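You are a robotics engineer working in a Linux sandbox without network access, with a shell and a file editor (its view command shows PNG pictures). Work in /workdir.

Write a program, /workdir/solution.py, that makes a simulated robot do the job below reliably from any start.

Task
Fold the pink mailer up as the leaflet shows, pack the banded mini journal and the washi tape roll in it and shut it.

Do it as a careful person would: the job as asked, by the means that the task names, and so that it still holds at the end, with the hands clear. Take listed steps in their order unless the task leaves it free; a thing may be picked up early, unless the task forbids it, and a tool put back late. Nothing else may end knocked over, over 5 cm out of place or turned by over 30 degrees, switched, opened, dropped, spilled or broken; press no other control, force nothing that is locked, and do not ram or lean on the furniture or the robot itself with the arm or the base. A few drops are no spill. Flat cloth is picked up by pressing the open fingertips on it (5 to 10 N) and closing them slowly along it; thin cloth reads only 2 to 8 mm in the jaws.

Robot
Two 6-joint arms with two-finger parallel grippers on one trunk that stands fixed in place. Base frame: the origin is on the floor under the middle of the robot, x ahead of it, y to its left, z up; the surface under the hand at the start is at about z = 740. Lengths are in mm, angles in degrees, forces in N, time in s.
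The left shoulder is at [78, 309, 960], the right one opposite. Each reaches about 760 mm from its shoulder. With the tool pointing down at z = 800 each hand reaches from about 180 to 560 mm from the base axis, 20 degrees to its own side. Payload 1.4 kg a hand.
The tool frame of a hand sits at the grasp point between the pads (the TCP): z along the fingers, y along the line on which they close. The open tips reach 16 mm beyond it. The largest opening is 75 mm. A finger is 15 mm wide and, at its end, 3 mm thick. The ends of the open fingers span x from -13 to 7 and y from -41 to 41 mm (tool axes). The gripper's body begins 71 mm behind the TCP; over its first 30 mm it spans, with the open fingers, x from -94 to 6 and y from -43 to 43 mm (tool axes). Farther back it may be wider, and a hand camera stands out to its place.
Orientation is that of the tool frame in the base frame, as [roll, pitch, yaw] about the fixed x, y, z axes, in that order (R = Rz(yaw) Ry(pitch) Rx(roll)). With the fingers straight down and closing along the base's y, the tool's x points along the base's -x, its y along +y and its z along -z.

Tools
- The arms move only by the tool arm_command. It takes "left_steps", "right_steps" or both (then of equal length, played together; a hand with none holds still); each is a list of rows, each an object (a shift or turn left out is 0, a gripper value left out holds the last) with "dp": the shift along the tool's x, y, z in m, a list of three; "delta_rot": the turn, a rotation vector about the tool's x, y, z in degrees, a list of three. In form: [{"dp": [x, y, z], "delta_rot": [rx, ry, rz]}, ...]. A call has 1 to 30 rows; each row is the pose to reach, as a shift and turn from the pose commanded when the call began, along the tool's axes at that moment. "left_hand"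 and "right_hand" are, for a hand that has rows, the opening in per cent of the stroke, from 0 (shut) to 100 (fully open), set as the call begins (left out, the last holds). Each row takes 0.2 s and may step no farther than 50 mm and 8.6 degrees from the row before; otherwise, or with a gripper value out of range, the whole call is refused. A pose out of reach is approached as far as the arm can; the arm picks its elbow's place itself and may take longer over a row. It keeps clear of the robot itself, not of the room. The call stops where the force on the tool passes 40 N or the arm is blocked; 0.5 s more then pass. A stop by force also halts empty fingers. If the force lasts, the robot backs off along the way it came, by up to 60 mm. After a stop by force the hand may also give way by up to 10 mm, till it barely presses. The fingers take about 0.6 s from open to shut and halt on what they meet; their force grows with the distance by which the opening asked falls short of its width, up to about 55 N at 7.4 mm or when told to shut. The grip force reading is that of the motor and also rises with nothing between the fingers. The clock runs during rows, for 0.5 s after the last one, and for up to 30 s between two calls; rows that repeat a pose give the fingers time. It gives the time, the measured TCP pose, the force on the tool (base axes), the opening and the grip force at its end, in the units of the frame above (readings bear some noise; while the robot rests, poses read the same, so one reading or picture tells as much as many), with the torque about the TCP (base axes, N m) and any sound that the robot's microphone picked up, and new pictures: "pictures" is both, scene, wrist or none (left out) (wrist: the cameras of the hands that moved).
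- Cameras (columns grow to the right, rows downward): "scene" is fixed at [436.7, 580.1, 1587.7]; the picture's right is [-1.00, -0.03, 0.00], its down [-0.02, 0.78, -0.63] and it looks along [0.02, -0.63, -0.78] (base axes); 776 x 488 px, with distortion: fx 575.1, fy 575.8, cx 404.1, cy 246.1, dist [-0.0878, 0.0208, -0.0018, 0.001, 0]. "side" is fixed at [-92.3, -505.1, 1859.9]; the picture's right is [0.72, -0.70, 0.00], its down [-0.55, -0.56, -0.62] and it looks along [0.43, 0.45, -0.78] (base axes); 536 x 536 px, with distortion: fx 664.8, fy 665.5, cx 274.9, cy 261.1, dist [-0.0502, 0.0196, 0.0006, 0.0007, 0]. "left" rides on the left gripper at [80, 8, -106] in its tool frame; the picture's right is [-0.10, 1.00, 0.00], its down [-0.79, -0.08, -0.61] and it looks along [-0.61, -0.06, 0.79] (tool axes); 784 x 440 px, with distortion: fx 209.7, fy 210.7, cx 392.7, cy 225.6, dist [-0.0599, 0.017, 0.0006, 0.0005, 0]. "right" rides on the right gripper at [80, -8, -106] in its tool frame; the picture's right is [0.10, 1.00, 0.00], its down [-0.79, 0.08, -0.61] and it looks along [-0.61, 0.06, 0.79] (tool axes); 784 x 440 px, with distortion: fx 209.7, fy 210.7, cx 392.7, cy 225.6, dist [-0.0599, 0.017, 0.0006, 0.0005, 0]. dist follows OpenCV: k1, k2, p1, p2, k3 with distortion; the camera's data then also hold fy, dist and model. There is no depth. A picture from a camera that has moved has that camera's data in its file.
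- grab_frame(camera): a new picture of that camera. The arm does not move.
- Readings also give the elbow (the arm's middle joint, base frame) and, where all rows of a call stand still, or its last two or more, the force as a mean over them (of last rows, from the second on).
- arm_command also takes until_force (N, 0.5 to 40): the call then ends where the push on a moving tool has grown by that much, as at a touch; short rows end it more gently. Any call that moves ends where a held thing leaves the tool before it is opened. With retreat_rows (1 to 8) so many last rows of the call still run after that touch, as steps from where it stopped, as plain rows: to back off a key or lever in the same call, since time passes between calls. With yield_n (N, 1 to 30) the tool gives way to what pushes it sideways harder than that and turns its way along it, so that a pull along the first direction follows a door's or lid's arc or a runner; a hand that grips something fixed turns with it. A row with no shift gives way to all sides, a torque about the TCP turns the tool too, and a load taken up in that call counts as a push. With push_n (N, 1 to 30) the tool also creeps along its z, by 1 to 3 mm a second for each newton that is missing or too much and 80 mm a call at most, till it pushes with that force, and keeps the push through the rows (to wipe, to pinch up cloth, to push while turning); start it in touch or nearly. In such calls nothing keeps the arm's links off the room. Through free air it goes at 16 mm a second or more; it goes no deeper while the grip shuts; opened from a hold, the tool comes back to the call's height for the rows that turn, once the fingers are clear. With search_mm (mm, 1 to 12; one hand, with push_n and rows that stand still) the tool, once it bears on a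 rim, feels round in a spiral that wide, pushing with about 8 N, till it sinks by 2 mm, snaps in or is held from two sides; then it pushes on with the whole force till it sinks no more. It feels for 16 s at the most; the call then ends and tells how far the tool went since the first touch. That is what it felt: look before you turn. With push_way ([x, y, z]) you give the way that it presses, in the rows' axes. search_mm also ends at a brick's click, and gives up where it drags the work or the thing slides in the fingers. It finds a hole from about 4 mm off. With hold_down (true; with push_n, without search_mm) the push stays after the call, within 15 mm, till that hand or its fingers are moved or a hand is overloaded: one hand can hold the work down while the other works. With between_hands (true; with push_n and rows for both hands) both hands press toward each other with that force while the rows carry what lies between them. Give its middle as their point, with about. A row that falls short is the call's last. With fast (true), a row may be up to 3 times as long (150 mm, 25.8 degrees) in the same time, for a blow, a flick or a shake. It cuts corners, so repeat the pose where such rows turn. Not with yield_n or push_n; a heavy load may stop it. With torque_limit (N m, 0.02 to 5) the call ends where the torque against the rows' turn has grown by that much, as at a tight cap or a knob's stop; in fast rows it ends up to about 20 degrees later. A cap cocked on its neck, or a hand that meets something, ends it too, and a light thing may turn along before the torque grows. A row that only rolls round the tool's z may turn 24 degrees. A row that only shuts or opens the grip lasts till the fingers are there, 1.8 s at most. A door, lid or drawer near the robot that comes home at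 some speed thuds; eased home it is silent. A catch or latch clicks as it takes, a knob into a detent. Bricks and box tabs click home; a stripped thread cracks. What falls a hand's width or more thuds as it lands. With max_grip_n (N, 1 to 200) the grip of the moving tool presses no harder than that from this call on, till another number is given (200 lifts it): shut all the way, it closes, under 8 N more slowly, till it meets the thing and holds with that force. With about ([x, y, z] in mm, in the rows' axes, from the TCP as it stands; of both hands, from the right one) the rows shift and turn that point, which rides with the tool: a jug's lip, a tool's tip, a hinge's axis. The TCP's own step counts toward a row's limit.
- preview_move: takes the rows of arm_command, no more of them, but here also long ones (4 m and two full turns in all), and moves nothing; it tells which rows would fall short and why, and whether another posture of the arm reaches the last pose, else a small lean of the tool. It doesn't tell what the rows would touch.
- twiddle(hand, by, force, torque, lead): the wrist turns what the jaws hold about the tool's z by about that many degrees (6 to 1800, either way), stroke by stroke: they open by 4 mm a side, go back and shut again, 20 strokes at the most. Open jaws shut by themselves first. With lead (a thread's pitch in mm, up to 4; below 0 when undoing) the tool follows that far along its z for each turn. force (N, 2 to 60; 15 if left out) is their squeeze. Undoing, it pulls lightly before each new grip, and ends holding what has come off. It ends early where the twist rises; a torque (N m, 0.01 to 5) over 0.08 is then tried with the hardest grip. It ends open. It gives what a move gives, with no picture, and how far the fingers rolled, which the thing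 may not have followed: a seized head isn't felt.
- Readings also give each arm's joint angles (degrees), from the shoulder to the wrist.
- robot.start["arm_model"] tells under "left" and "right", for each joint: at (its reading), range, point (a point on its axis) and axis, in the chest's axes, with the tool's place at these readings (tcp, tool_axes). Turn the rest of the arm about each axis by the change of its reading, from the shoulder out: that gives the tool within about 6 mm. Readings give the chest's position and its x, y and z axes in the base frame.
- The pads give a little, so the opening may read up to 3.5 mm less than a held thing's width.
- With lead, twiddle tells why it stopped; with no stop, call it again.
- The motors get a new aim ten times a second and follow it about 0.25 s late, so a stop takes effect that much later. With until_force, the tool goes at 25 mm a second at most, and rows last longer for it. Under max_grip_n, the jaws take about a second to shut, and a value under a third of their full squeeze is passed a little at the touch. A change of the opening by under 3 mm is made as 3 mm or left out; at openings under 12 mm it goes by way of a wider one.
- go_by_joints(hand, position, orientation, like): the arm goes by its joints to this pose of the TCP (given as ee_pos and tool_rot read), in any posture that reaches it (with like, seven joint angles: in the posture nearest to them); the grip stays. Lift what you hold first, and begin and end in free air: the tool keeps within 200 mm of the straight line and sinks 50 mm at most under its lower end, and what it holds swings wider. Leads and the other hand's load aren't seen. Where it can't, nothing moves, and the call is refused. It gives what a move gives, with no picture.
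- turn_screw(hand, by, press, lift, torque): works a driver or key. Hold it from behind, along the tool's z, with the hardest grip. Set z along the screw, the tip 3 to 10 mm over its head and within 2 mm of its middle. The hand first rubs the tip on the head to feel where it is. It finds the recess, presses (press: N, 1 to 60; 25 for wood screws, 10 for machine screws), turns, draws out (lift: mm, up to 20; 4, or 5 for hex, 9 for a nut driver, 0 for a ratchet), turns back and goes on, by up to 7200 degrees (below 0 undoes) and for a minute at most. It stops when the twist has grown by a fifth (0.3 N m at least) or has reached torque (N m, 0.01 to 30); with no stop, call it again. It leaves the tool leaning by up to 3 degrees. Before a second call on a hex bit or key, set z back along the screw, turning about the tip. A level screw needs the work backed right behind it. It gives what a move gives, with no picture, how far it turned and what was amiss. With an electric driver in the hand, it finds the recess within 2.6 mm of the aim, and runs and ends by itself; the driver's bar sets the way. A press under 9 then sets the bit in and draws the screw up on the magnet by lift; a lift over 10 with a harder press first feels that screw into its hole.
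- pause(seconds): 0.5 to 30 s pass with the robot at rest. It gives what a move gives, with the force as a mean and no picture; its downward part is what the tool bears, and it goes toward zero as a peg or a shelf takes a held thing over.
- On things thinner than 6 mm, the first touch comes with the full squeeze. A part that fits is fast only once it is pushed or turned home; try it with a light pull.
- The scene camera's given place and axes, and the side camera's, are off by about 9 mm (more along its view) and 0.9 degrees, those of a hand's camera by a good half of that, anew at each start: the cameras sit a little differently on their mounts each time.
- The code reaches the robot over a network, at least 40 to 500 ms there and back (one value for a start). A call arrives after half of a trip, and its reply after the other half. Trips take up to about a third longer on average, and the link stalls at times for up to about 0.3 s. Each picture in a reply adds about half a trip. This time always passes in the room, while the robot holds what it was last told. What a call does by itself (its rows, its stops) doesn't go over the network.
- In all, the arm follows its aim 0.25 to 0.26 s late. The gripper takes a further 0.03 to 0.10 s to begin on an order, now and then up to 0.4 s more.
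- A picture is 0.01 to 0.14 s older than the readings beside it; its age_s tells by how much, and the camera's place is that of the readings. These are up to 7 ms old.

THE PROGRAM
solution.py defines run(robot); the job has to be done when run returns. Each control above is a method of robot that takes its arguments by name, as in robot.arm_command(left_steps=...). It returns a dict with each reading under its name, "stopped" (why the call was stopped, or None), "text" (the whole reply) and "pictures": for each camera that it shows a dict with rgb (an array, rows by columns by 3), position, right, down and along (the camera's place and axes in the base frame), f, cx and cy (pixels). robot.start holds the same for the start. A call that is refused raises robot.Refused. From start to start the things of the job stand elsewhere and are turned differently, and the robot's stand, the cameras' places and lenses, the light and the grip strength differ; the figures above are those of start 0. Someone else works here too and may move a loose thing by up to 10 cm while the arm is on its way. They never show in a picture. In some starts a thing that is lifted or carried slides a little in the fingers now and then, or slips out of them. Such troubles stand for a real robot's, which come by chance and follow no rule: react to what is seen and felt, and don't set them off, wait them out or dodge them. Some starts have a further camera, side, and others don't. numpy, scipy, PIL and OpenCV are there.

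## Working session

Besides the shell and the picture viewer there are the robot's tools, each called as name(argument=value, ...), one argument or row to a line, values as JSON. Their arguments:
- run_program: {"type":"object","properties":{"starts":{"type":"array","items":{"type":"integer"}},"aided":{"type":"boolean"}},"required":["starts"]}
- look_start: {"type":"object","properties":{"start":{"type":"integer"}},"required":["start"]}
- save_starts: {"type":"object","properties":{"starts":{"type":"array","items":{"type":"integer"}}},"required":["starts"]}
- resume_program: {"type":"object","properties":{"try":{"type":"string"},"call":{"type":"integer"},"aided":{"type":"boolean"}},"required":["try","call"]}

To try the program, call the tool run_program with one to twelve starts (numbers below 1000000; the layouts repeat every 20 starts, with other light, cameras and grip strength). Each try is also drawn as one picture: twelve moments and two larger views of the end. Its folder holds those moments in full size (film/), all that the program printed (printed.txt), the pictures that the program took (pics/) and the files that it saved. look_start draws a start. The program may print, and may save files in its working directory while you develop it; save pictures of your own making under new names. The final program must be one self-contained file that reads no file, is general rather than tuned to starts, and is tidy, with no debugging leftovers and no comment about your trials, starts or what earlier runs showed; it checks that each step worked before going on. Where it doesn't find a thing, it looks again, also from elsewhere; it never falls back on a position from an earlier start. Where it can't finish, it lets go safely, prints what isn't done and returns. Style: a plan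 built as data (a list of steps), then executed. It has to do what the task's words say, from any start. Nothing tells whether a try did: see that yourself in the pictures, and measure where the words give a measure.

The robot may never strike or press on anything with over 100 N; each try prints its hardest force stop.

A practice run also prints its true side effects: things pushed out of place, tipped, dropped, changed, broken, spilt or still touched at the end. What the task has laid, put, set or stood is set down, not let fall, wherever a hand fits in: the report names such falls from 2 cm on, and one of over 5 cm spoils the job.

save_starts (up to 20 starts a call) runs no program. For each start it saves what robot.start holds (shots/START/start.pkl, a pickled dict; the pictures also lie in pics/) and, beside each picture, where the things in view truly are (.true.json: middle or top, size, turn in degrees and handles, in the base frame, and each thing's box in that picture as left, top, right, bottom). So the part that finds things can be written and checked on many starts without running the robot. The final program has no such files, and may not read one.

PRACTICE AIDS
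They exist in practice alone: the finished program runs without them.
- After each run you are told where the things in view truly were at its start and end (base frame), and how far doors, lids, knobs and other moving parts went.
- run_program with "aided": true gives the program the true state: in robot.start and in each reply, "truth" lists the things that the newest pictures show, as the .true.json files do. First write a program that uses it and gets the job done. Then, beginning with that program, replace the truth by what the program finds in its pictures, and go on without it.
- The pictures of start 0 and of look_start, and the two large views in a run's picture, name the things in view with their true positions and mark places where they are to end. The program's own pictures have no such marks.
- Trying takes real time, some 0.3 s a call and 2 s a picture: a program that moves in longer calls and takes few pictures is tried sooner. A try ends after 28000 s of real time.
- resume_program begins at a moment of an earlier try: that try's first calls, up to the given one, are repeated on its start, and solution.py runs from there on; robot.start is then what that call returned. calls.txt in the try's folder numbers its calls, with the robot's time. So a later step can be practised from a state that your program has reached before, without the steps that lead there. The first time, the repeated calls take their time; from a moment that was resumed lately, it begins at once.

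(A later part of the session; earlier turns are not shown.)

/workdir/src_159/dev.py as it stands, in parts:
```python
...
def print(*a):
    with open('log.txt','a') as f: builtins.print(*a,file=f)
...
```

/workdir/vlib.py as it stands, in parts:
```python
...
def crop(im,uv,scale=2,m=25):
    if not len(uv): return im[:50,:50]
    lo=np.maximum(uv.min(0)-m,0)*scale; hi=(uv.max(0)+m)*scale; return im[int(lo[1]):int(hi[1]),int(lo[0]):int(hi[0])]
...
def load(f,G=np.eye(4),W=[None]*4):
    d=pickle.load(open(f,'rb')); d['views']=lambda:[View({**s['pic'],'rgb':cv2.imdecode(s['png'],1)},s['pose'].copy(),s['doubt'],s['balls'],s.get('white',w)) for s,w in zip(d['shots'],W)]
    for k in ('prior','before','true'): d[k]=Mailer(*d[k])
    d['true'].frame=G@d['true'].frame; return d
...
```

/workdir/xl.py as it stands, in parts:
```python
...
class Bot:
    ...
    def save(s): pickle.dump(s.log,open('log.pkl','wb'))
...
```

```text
truly, parts that move: pink mailer back wall turns from 90 (shut) to 0 (open) degrees: -0 at the start, -0.1 to 91.3 on the way, 91.2 at the end; pink mailer lid turns from 90 (shut) to 0 (open) degrees: -0 at the start, -15.6 to 91.5 on the way, 91.5 at the end; pink mailer right back ear turns from 90 (shut) to 0 (open) degrees: 0 at the start, -19.7 to 144.7 on the way, 89.4 at the end; pink mailer right lid wing turns from 90 (shut) to 0 (open) degrees: 0 at the start, -2 to 154.8 on the way, 92.6 at the end; pink mailer left back ear turns from 90 (shut) to 0 (open) degrees: 0 at the start, -20.9 to 146.2 on the way, 90 at the end; pink mailer right outer wall turns from 90 (shut) to 0 (open) degrees: -0 at the start, -0.1 to 90.7 on the way, 89.5 at the end; pink mailer left lid wing turns from 90 (shut) to 0 (open) degrees: 0 at the start,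 -0.8 to 149 on the way, 89 at the end; pink mailer left outer wall turns from 90 (shut) to 0 (open) degrees: -0 at the start, -4.1 to 90.4 on the way, 89.5 at the end
lift a side flap to carry it by: the mailer did not come within reach
The mailer is folded, packed and shut.

start 223: the program ran to its end; ended at 1078 s after 715 calls; force stops 0; side effects: none; picture: runs/159_start223/film.png
truly, at the start (base frame, mm): pink mailer middle [379.0, -17.0, 741.0], turned -102.0 degrees; banded mini journal middle [346.0, -327.0, 752.0], turned 100.0 degrees; pink mailer inside top [383.0, -18.0, 743.0], turned -102.0 degrees; washi tape roll middle [440.0, -317.0, 752.0], turned -84.0 degrees; pink mailer front wall middle [301.0, -1.0, 741.0], turned to 0.0 degrees (shut 90.0, open 0.0); pink mailer right front ear middle [280.0, -106.0, 741.0], turned to -0.0 degrees (shut 90.0, open 0.0); pink mailer left front ear middle [324.0, 104.0, 741.0], turned to -0.0 degrees (shut 90.0, open 0.0); pink mailer right outer wall middle [355.0, -132.0, 741.0], turned to -0.0 degrees (shut 90.0, open 0.0); pink mailer left outer wall middle [403.0, 98.0, 741.0], turned to -0.0 degrees (shut 90.0, open 0.0); pink mailer right wall top middle [348.0, -164.0, 741.0], turned to -0.0 degrees (shut 90.0, open 0.0); pink mailer left wall top middle [410.0, 130.0, 741.0], turned to -0.0 degrees (shut 90.0, open 0.0); pink mailer back wall middle [458.0, -34.0, 741.0], turned to -0.0 degrees (shut 90.0, open 0.0); pink mailer right inner wall middle [342.0, -195.0, 741.0], turned to -0.0 degrees (shut 90.0, open 0.0); pink mailer left inner wall middle [417.0, 160.0, 741.0], turned to -0.0 degrees (shut 90.0, open 0.0); pink mailer right back ear middle [435.0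, -138.0, 741.0], turned to 0.0 degrees (shut 90.0, open 0.0); pink mailer left back ear middle [479.0, 72.0, 741.0], turned to 0.0 degrees (shut 90.0, open 0.0)
truly, at the end (base frame, mm): pink mailer lid middle [402.0, 86.0, 797.0], turned to 91.5 degrees (shut 90.0, open 0.0); pink mailer right wall top middle [402.0, 1.0, 800.0], turned to 85.5 degrees (shut 90.0, open 0.0); pink mailer front wall middle [350.0, 86.0, 770.0], turned to 89.3 degrees (shut 90.0, open 0.0); pink mailer tuck flap middle [353.0, 86.0, 769.0], turned to 88.1 degrees (shut 90.0, open 0.0); pink mailer right lid wing middle [403.0, 9.0, 776.0], turned to 90.6 degrees (shut 90.0, open 0.0); pink mailer right front ear middle [373.0, 1.0, 769.0], turned to 89.4 degrees (shut 90.0, open 0.0); pink mailer right inner wall middle [402.0, 5.0, 772.0], turned to 93.8 degrees (shut 90.0, open 0.0); pink mailer right outer wall middle [402.0, -2.0, 771.0], turned to 89.5 degrees (shut 90.0, open 0.0); pink mailer left wall top middle [401.0, 171.0, 799.0], turned to 94.0 degrees (shut 90.0, open 0.0); pink mailer back wall middle [453.0, 86.0, 771.0], turned to 91.2 degrees (shut 90.0, open 0.0); pink mailer left lid wing middle [402.0, 164.0, 776.0], turned to 89.0 degrees (shut 90.0, open 0.0); pink mailer left inner wall middle [401.0, 168.0, 771.0], turned to 85.3 degrees (shut 90.0, open 0.0); pink mailer left outer wall middle [401.0, 175.0, 771.0], turned to 89.5 degrees (shut 90.0, open 0.0); order board middle [386.0, -323.0, 742.0], turned 96.0 degrees; mailer leaflet middle [786.0, 46.0, 873.0], turned -96.0 degrees
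truly, parts that move: pink mailer front wall turns from 90 (shut) to 0 (open) degrees: 0 at the start, 0 to 142.9 on the way, 89.3 at the end; pink mailer right front ear turns from 90 (shut) to 0 (open) degrees: -0 at the start, -16.9 to 135.4 on the way, 89.4 at the end; pink mailer left front ear turns from 90 (shut) to 0 (open) degrees: -0 at the start, -18.8 to 141.6 on the way, 89.4 at the end; pink mailer right outer wall turns from 90 (shut) to 0 (open) degrees: -0 at the start, -0.1 to 96.3 on the way, 89.5 at the end; pink mailer left outer wall turns from 90 (shut) to 0 (open) degrees: -0 at the start, -2.1 to 90.4 on the way, 89.5 at the end; pink mailer right wall top turns from 90 (shut) to 0 (open) degrees: -0 at the start, -0 to 93.6 on the way, 85.5 at the end; pink mailer left wall top turns from 90 (shut) to 0 (open) degrees: -0 at the start, -0 to 99.1 on the way, 94 at the end; pink mailer back wall turns from 90 (shut) to 0 (open) degrees: -0 at the start, -0.5 to 91.3 on the way, 91.2 at the end
The mailer is folded, packed and shut.
```

```bash
cd /workdir && cmp solution.py solution_159.py && cmp solution.py runs/159_start212/solution.py && python3 - <<'E'
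from PIL import Image, ImageDraw
import glob, json, numpy as np
tiles=[]
for s in range(212,224):
    d='runs/159_start%d'%s
    fs=sorted(glob.glob(d+'/pics/*_right.png'),key=lambda f:int(f.split('/')[-1].split('_')[0]))
    best=None
    for f in fs[len(fs)*2//3:]:
        j=json.load(open(f[:-4]+'.json')); p=np.array(j['position']); a=np.array(j['along'])
        # cameras close above the mailer, looking down into it
        if abs(p[0]-400)<110 and abs(p[1]-92)<75 and 860<p[2]<1010:
            im=np.asarray(Image.open(f).convert('RGB')).astype(int)
            blue=((im[...,2]>im[...,0]+18)&(im[...,1]>im[...,0]+8)).sum()
            if best is None or blue>best[0]: best=blue,f
    im=Image.open(best[1]).convert('RGB').resize((490,275)); ImageDraw.Draw(im).text((5,5),'%d %s'%(s,best[1].split('/')[-1]),fill='yellow'); tiles.append(im)
o=Image.new('RGB',(490*4,275*3))
for k,i in enumerate(tiles): o.paste(i,(490*(k%4),275*(k//4)))
o.save('v159_inside.png')
E
```

```text
Traceback (most recent call last):
  File "<stdin>", line 15, in <module>
TypeError: 'NoneType' object is not subscriptable
```

View /workdir/v159_inside.png

```text
The path /workdir/v159_inside.png does not exist. Please provide a valid path.
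```

View /workdir/runs/159_start222/film.png

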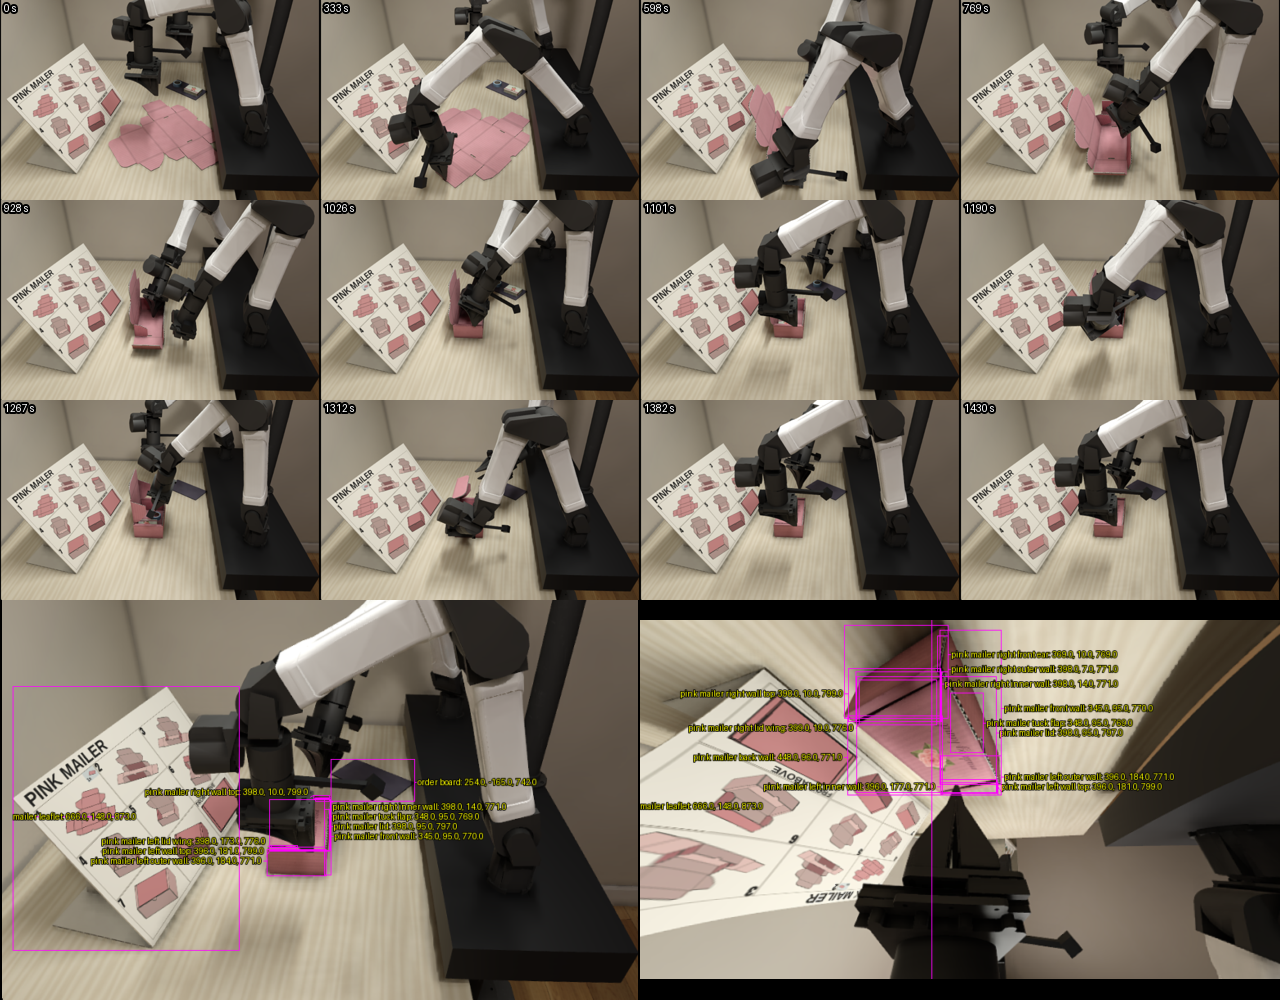

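```bash
cd /workdir && python3 - <<'E'
from PIL import Image, ImageDraw
import glob, json, numpy as np
tiles=[]
for s in range(212,224):
    d='runs/159_start%d'%s
    fs=sorted(glob.glob(d+'/pics/*_right.png'),key=lambda f:int(f.split('/')[-1].split('_')[0]))
    rows=[]
    for f in fs[-22:]:
        j=json.load(open(f[:-4]+'.json')); j=j.get('camera',j) if isinstance(j.get('camera'),dict) else j
        rows.append((f,np.array(j['position'])))
    # the last frame with the camera over the board side (picking), then the hover over the contents that follows
    k=max(i for i,(f,p) in enumerate(rows) if np.linalg.norm(p-rows[i][1])==0 and i<len(rows)) 
    if s==212: print([(f.split('/')[-1][:3],p.round().astype(int).tolist()) for f,p in rows])
E
```

```text
[('562', [247, 104, 932]), ('565', [255, -140, 1005]), ('573', [296, -154, 864]), ('585', [260, -81, 861]), ('596', [248, 46, 931]), ('600', [248, 46, 931]), ('606', [410, -53, 878]), ('614', [413, -29, 806]), ('632', [413, -28, 806]), ('638', [288, -124, 1010]), ('644', [288, -124, 1010]), ('652', [436, -146, 945]), ('669', [314, -67, 979]), ('675', [289, -126, 1014]), ('680', [289, -126, 1014]), ('691', [455, -100, 998]), ('712', [356, -105, 935]), ('717', [462, -67, 955]), ('738', [371, -67, 876]), ('746', [315, -52, 951]), ('757', [311, -54, 929]), ('762', [311, -54, 930])]
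```

```bash
cd /workdir && python3 - <<'E'
from PIL import Image, ImageDraw
import glob, json, numpy as np
tiles=[]
for s in range(212,224):
    d='runs/159_start%d'%s
    fs=sorted(glob.glob(d+'/pics/*_right.png'),key=lambda f:int(f.split('/')[-1].split('_')[0]))
    near=[f for f in fs[-24:] if np.linalg.norm(np.array(json.load(open(f[:-4]+'.json'))['position'])-[410,-53,878])<32]
    f=near[0]
    im=Image.open(f).convert('RGB').crop((150,0,640,275)); ImageDraw.Draw(im).text((5,5),'%d %s'%(s,f.split('/')[-1]),fill='yellow'); tiles.append(im)
o=Image.new('RGB',(490*4,275*3))
for k,i in enumerate(tiles): o.paste(i,(490*(k%4),275*(k//4)))
o.save('v159_inside.png')
E
```

```text
(no output)
```

View /workdir/v159_inside.png

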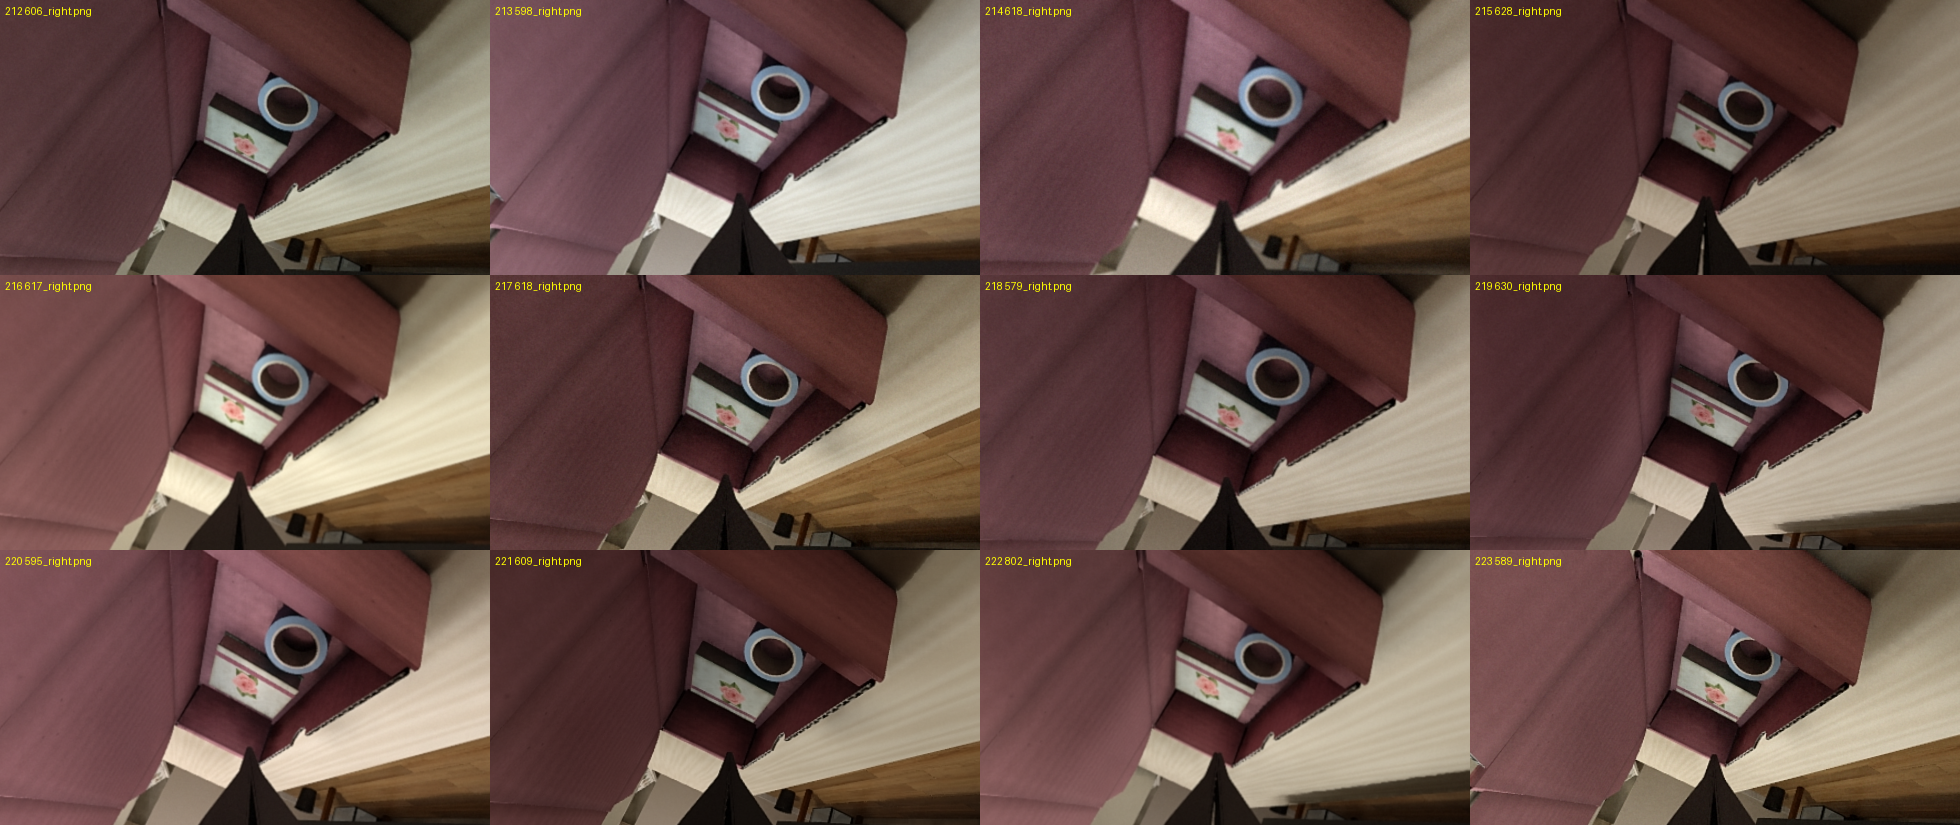

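View /workdir/runs/159_start219/film.png

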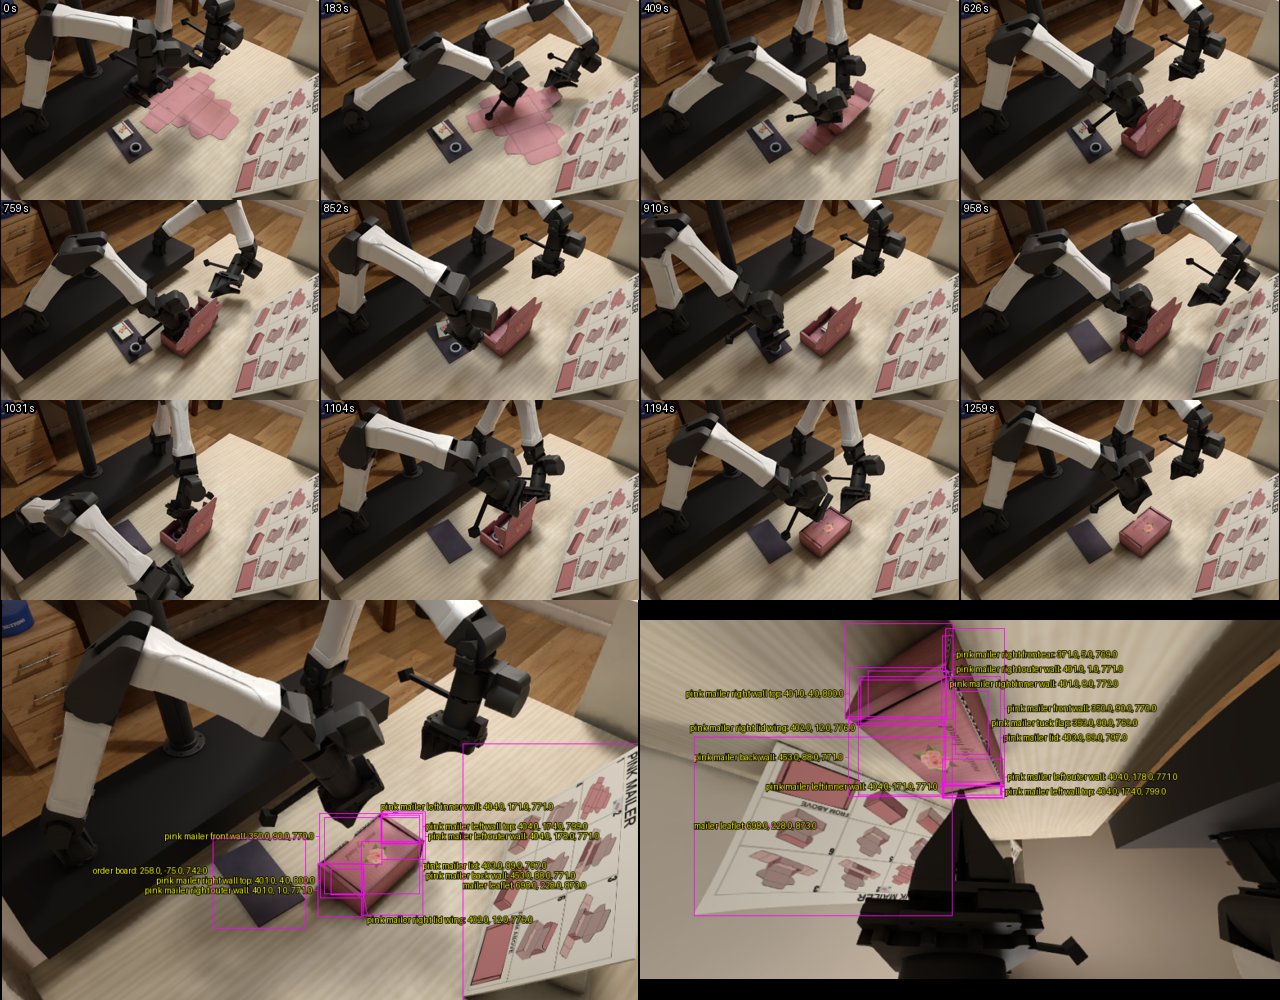

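```bash
cd /workdir && python3 - <<'E'
from PIL import Image, ImageDraw
import glob, json, numpy as np
num=lambda f:int(f.split('/')[-1].split('_')[0])
fs=sorted(glob.glob('runs/159_start222/pics/*_scene.png'),key=num)
print([num(f) for f in fs[:50]])
fs=[f for f in fs if 60<num(f)<400][::2][:20]
o=Image.new('RGB',(388*5,300*4))
for k,f in enumerate(fs):
    im=Image.open(f).convert('RGB').crop((200,150,620,475)).resize((388,300)); ImageDraw.Draw(im).text((5,5),str(num(f)),fill='yellow'); o.paste(im,(388*(k%5),300*(k//5)))
o.save('v222.png')
fs=sorted(glob.glob('runs/159_start219/pics/*_right.png'),key=num)
print([(num(f),np.round(json.load(open(f[:-4]+'.json'))['position']).astype(int).tolist()) for f in fs if 520<num(f)<610])
E
awk '$1>=505 && $1<=560' runs/159_start219/calls.txt | awk '{printf "%s:%s:%s ",$1,$2,substr($4,1,5)}'
```

```text
[0, 1, 76, 78, 82, 86, 90, 97, 108, 115, 125, 132, 142, 149, 160, 167, 177, 183, 193, 199, 210, 216, 226, 232, 242, 248, 257, 263, 274, 280, 290, 296, 300, 304, 310, 320, 326, 334, 344, 364, 370, 376, 381, 393, 398, 403, 415, 421, 426, 434]
[(523, [202, -78, 1012]), (531, [355, -126, 864]), (543, [350, -141, 835]), (549, [287, -120, 1009]), (553, [287, -120, 1009]), (556, [202, -77, 1011]), (564, [345, -146, 849]), (574, [258, -70, 860]), (584, [245, 118, 933]), (588, [245, 118, 933]), (591, [203, -78, 1012]), (599, [246, -195, 864]), (609, [257, -69, 859])]
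505:840.2:arm_c 506:841.2:go_by 507:842.1:go_by 508:843.2:arm_c 509:843.4:grab_ 510:843.7:grab_ 511:844.1:grab_ 512:844.5:grab_ 513:845.7:arm_c 514:851.6:arm_c 515:851.8:grab_ 516:852.1:grab_ 517:852.5:grab_ 518:852.8:grab_ 519:853.4:grab_ 520:853.7:grab_ 521:854.0:grab_ 522:854.3:grab_ 523:855.8:arm_c 524:856.7:arm_c 525:856.9:grab_ 526:857.3:grab_ 527:857.6:grab_ 528:865.4:arm_c 529:866.3:arm_c 530:866.5:grab_ 531:866.9:grab_ 532:867.2:grab_ 533:867.6:grab_ 534:869.9:arm_c 535:870.9:arm_c 536:872.4:arm_c 537:875.4:arm_c 538:876.7:arm_c 539:883.4:arm_c 540:883.8:grab_ 541:884.1:grab_ 542:884.5:grab_ 543:884.8:grab_ 544:888.7:arm_c 545:889.6:arm_c 546:891.2:arm_c 547:893.1:arm_c 548:894.6:arm_c 549:897.8:arm_c 550:898.0:grab_ 551:898.4:grab_ 552:898.7:grab_ 553:899.1:grab_ 554:899.4:grab_ 555:899.8:grab_ 556:900.1:grab_ 557:900.4:grab_ 558:903.1:arm_c 559:904.0:arm_c 560:904.3:grab_ 
```

View /workdir/v222.png

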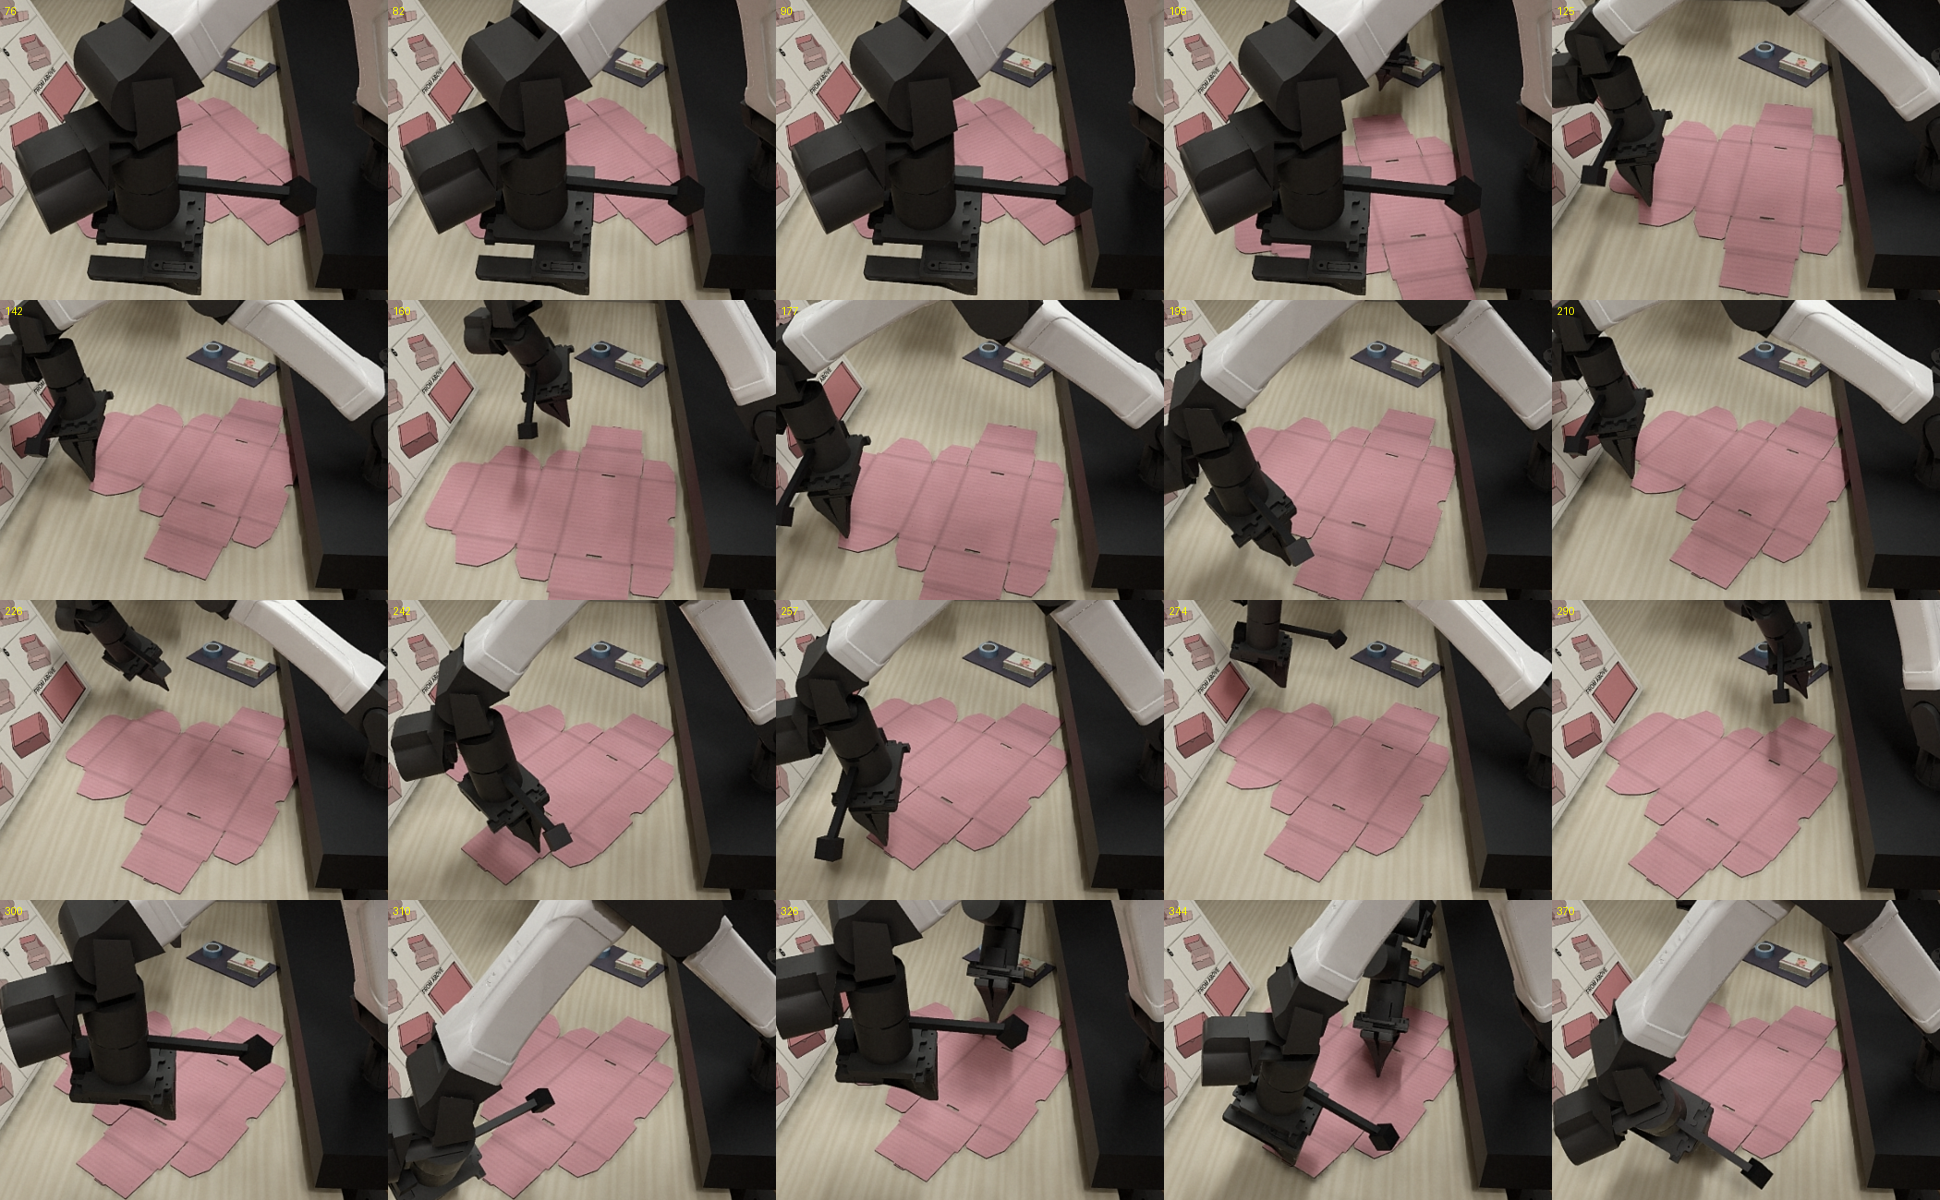

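```bash
cd /workdir && python3 - <<'E'
from PIL import Image, ImageDraw
o=Image.new('RGB',(588*3,330))
for k,n in enumerate((531,543,564)):
    im=Image.open('runs/159_start219/pics/%d_right.png'%n).convert('RGB').resize((588,330)); ImageDraw.Draw(im).text((5,5),str(n),fill='yellow'); o.paste(im,(588*k,0))
o.save('v219.png')
E
awk '$1>=492 && $1<=510' runs/159_start219/calls.txt | awk '{printf "%s:%s:%s ",$1,$2,substr($4,1,5)}'; echo; grep -c '' solution.py; grep -n 'open(\|pickle\|truth\|import ' solution.py; grep -n -i 'start [0-9]\|trial\|debug\|todo' solution.py | head
```

```text
492:819.4:grab_ 493:819.7:grab_ 494:820.0:grab_ 495:828.3:arm_c 496:829.3:arm_c 497:829.5:grab_ 498:829.8:grab_ 499:830.2:grab_ 500:830.5:grab_ 501:833.1:arm_c 502:834.0:arm_c 503:835.5:arm_c 504:838.7:arm_c 505:840.2:arm_c 506:841.2:go_by 507:842.1:go_by 508:843.2:arm_c 509:843.4:grab_ 510:843.7:grab_ 
2270
7:import re
8:from collections import Counter, namedtuple
9:from contextlib import suppress
10:from functools import cached_property
11:from itertools import product
13:import cv2
14:import numpy as np
15:from scipy.linalg import block_diag, expm
16:from scipy.spatial import cKDTree
17:from scipy.spatial.transform import Rotation
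```

View /workdir/v219.png

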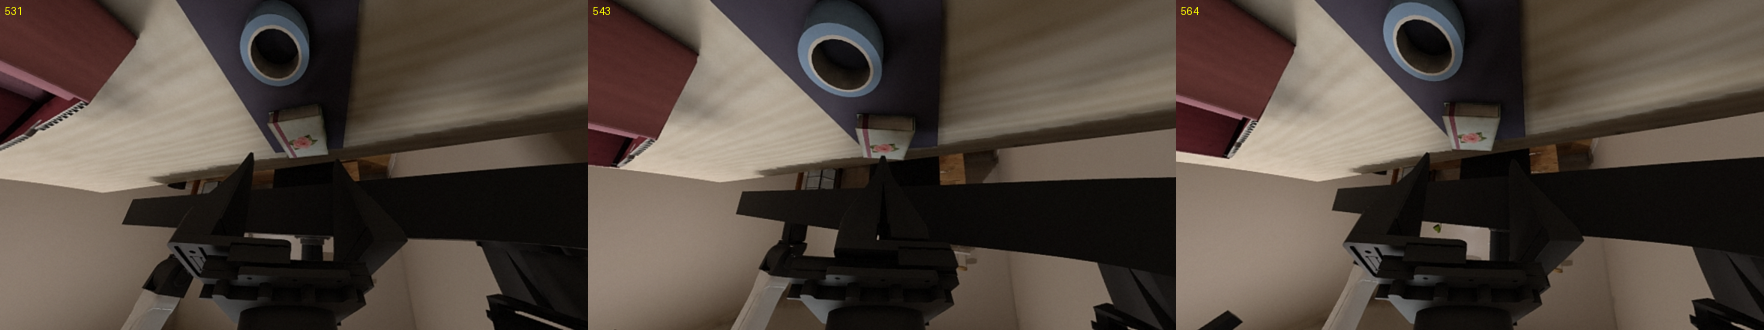

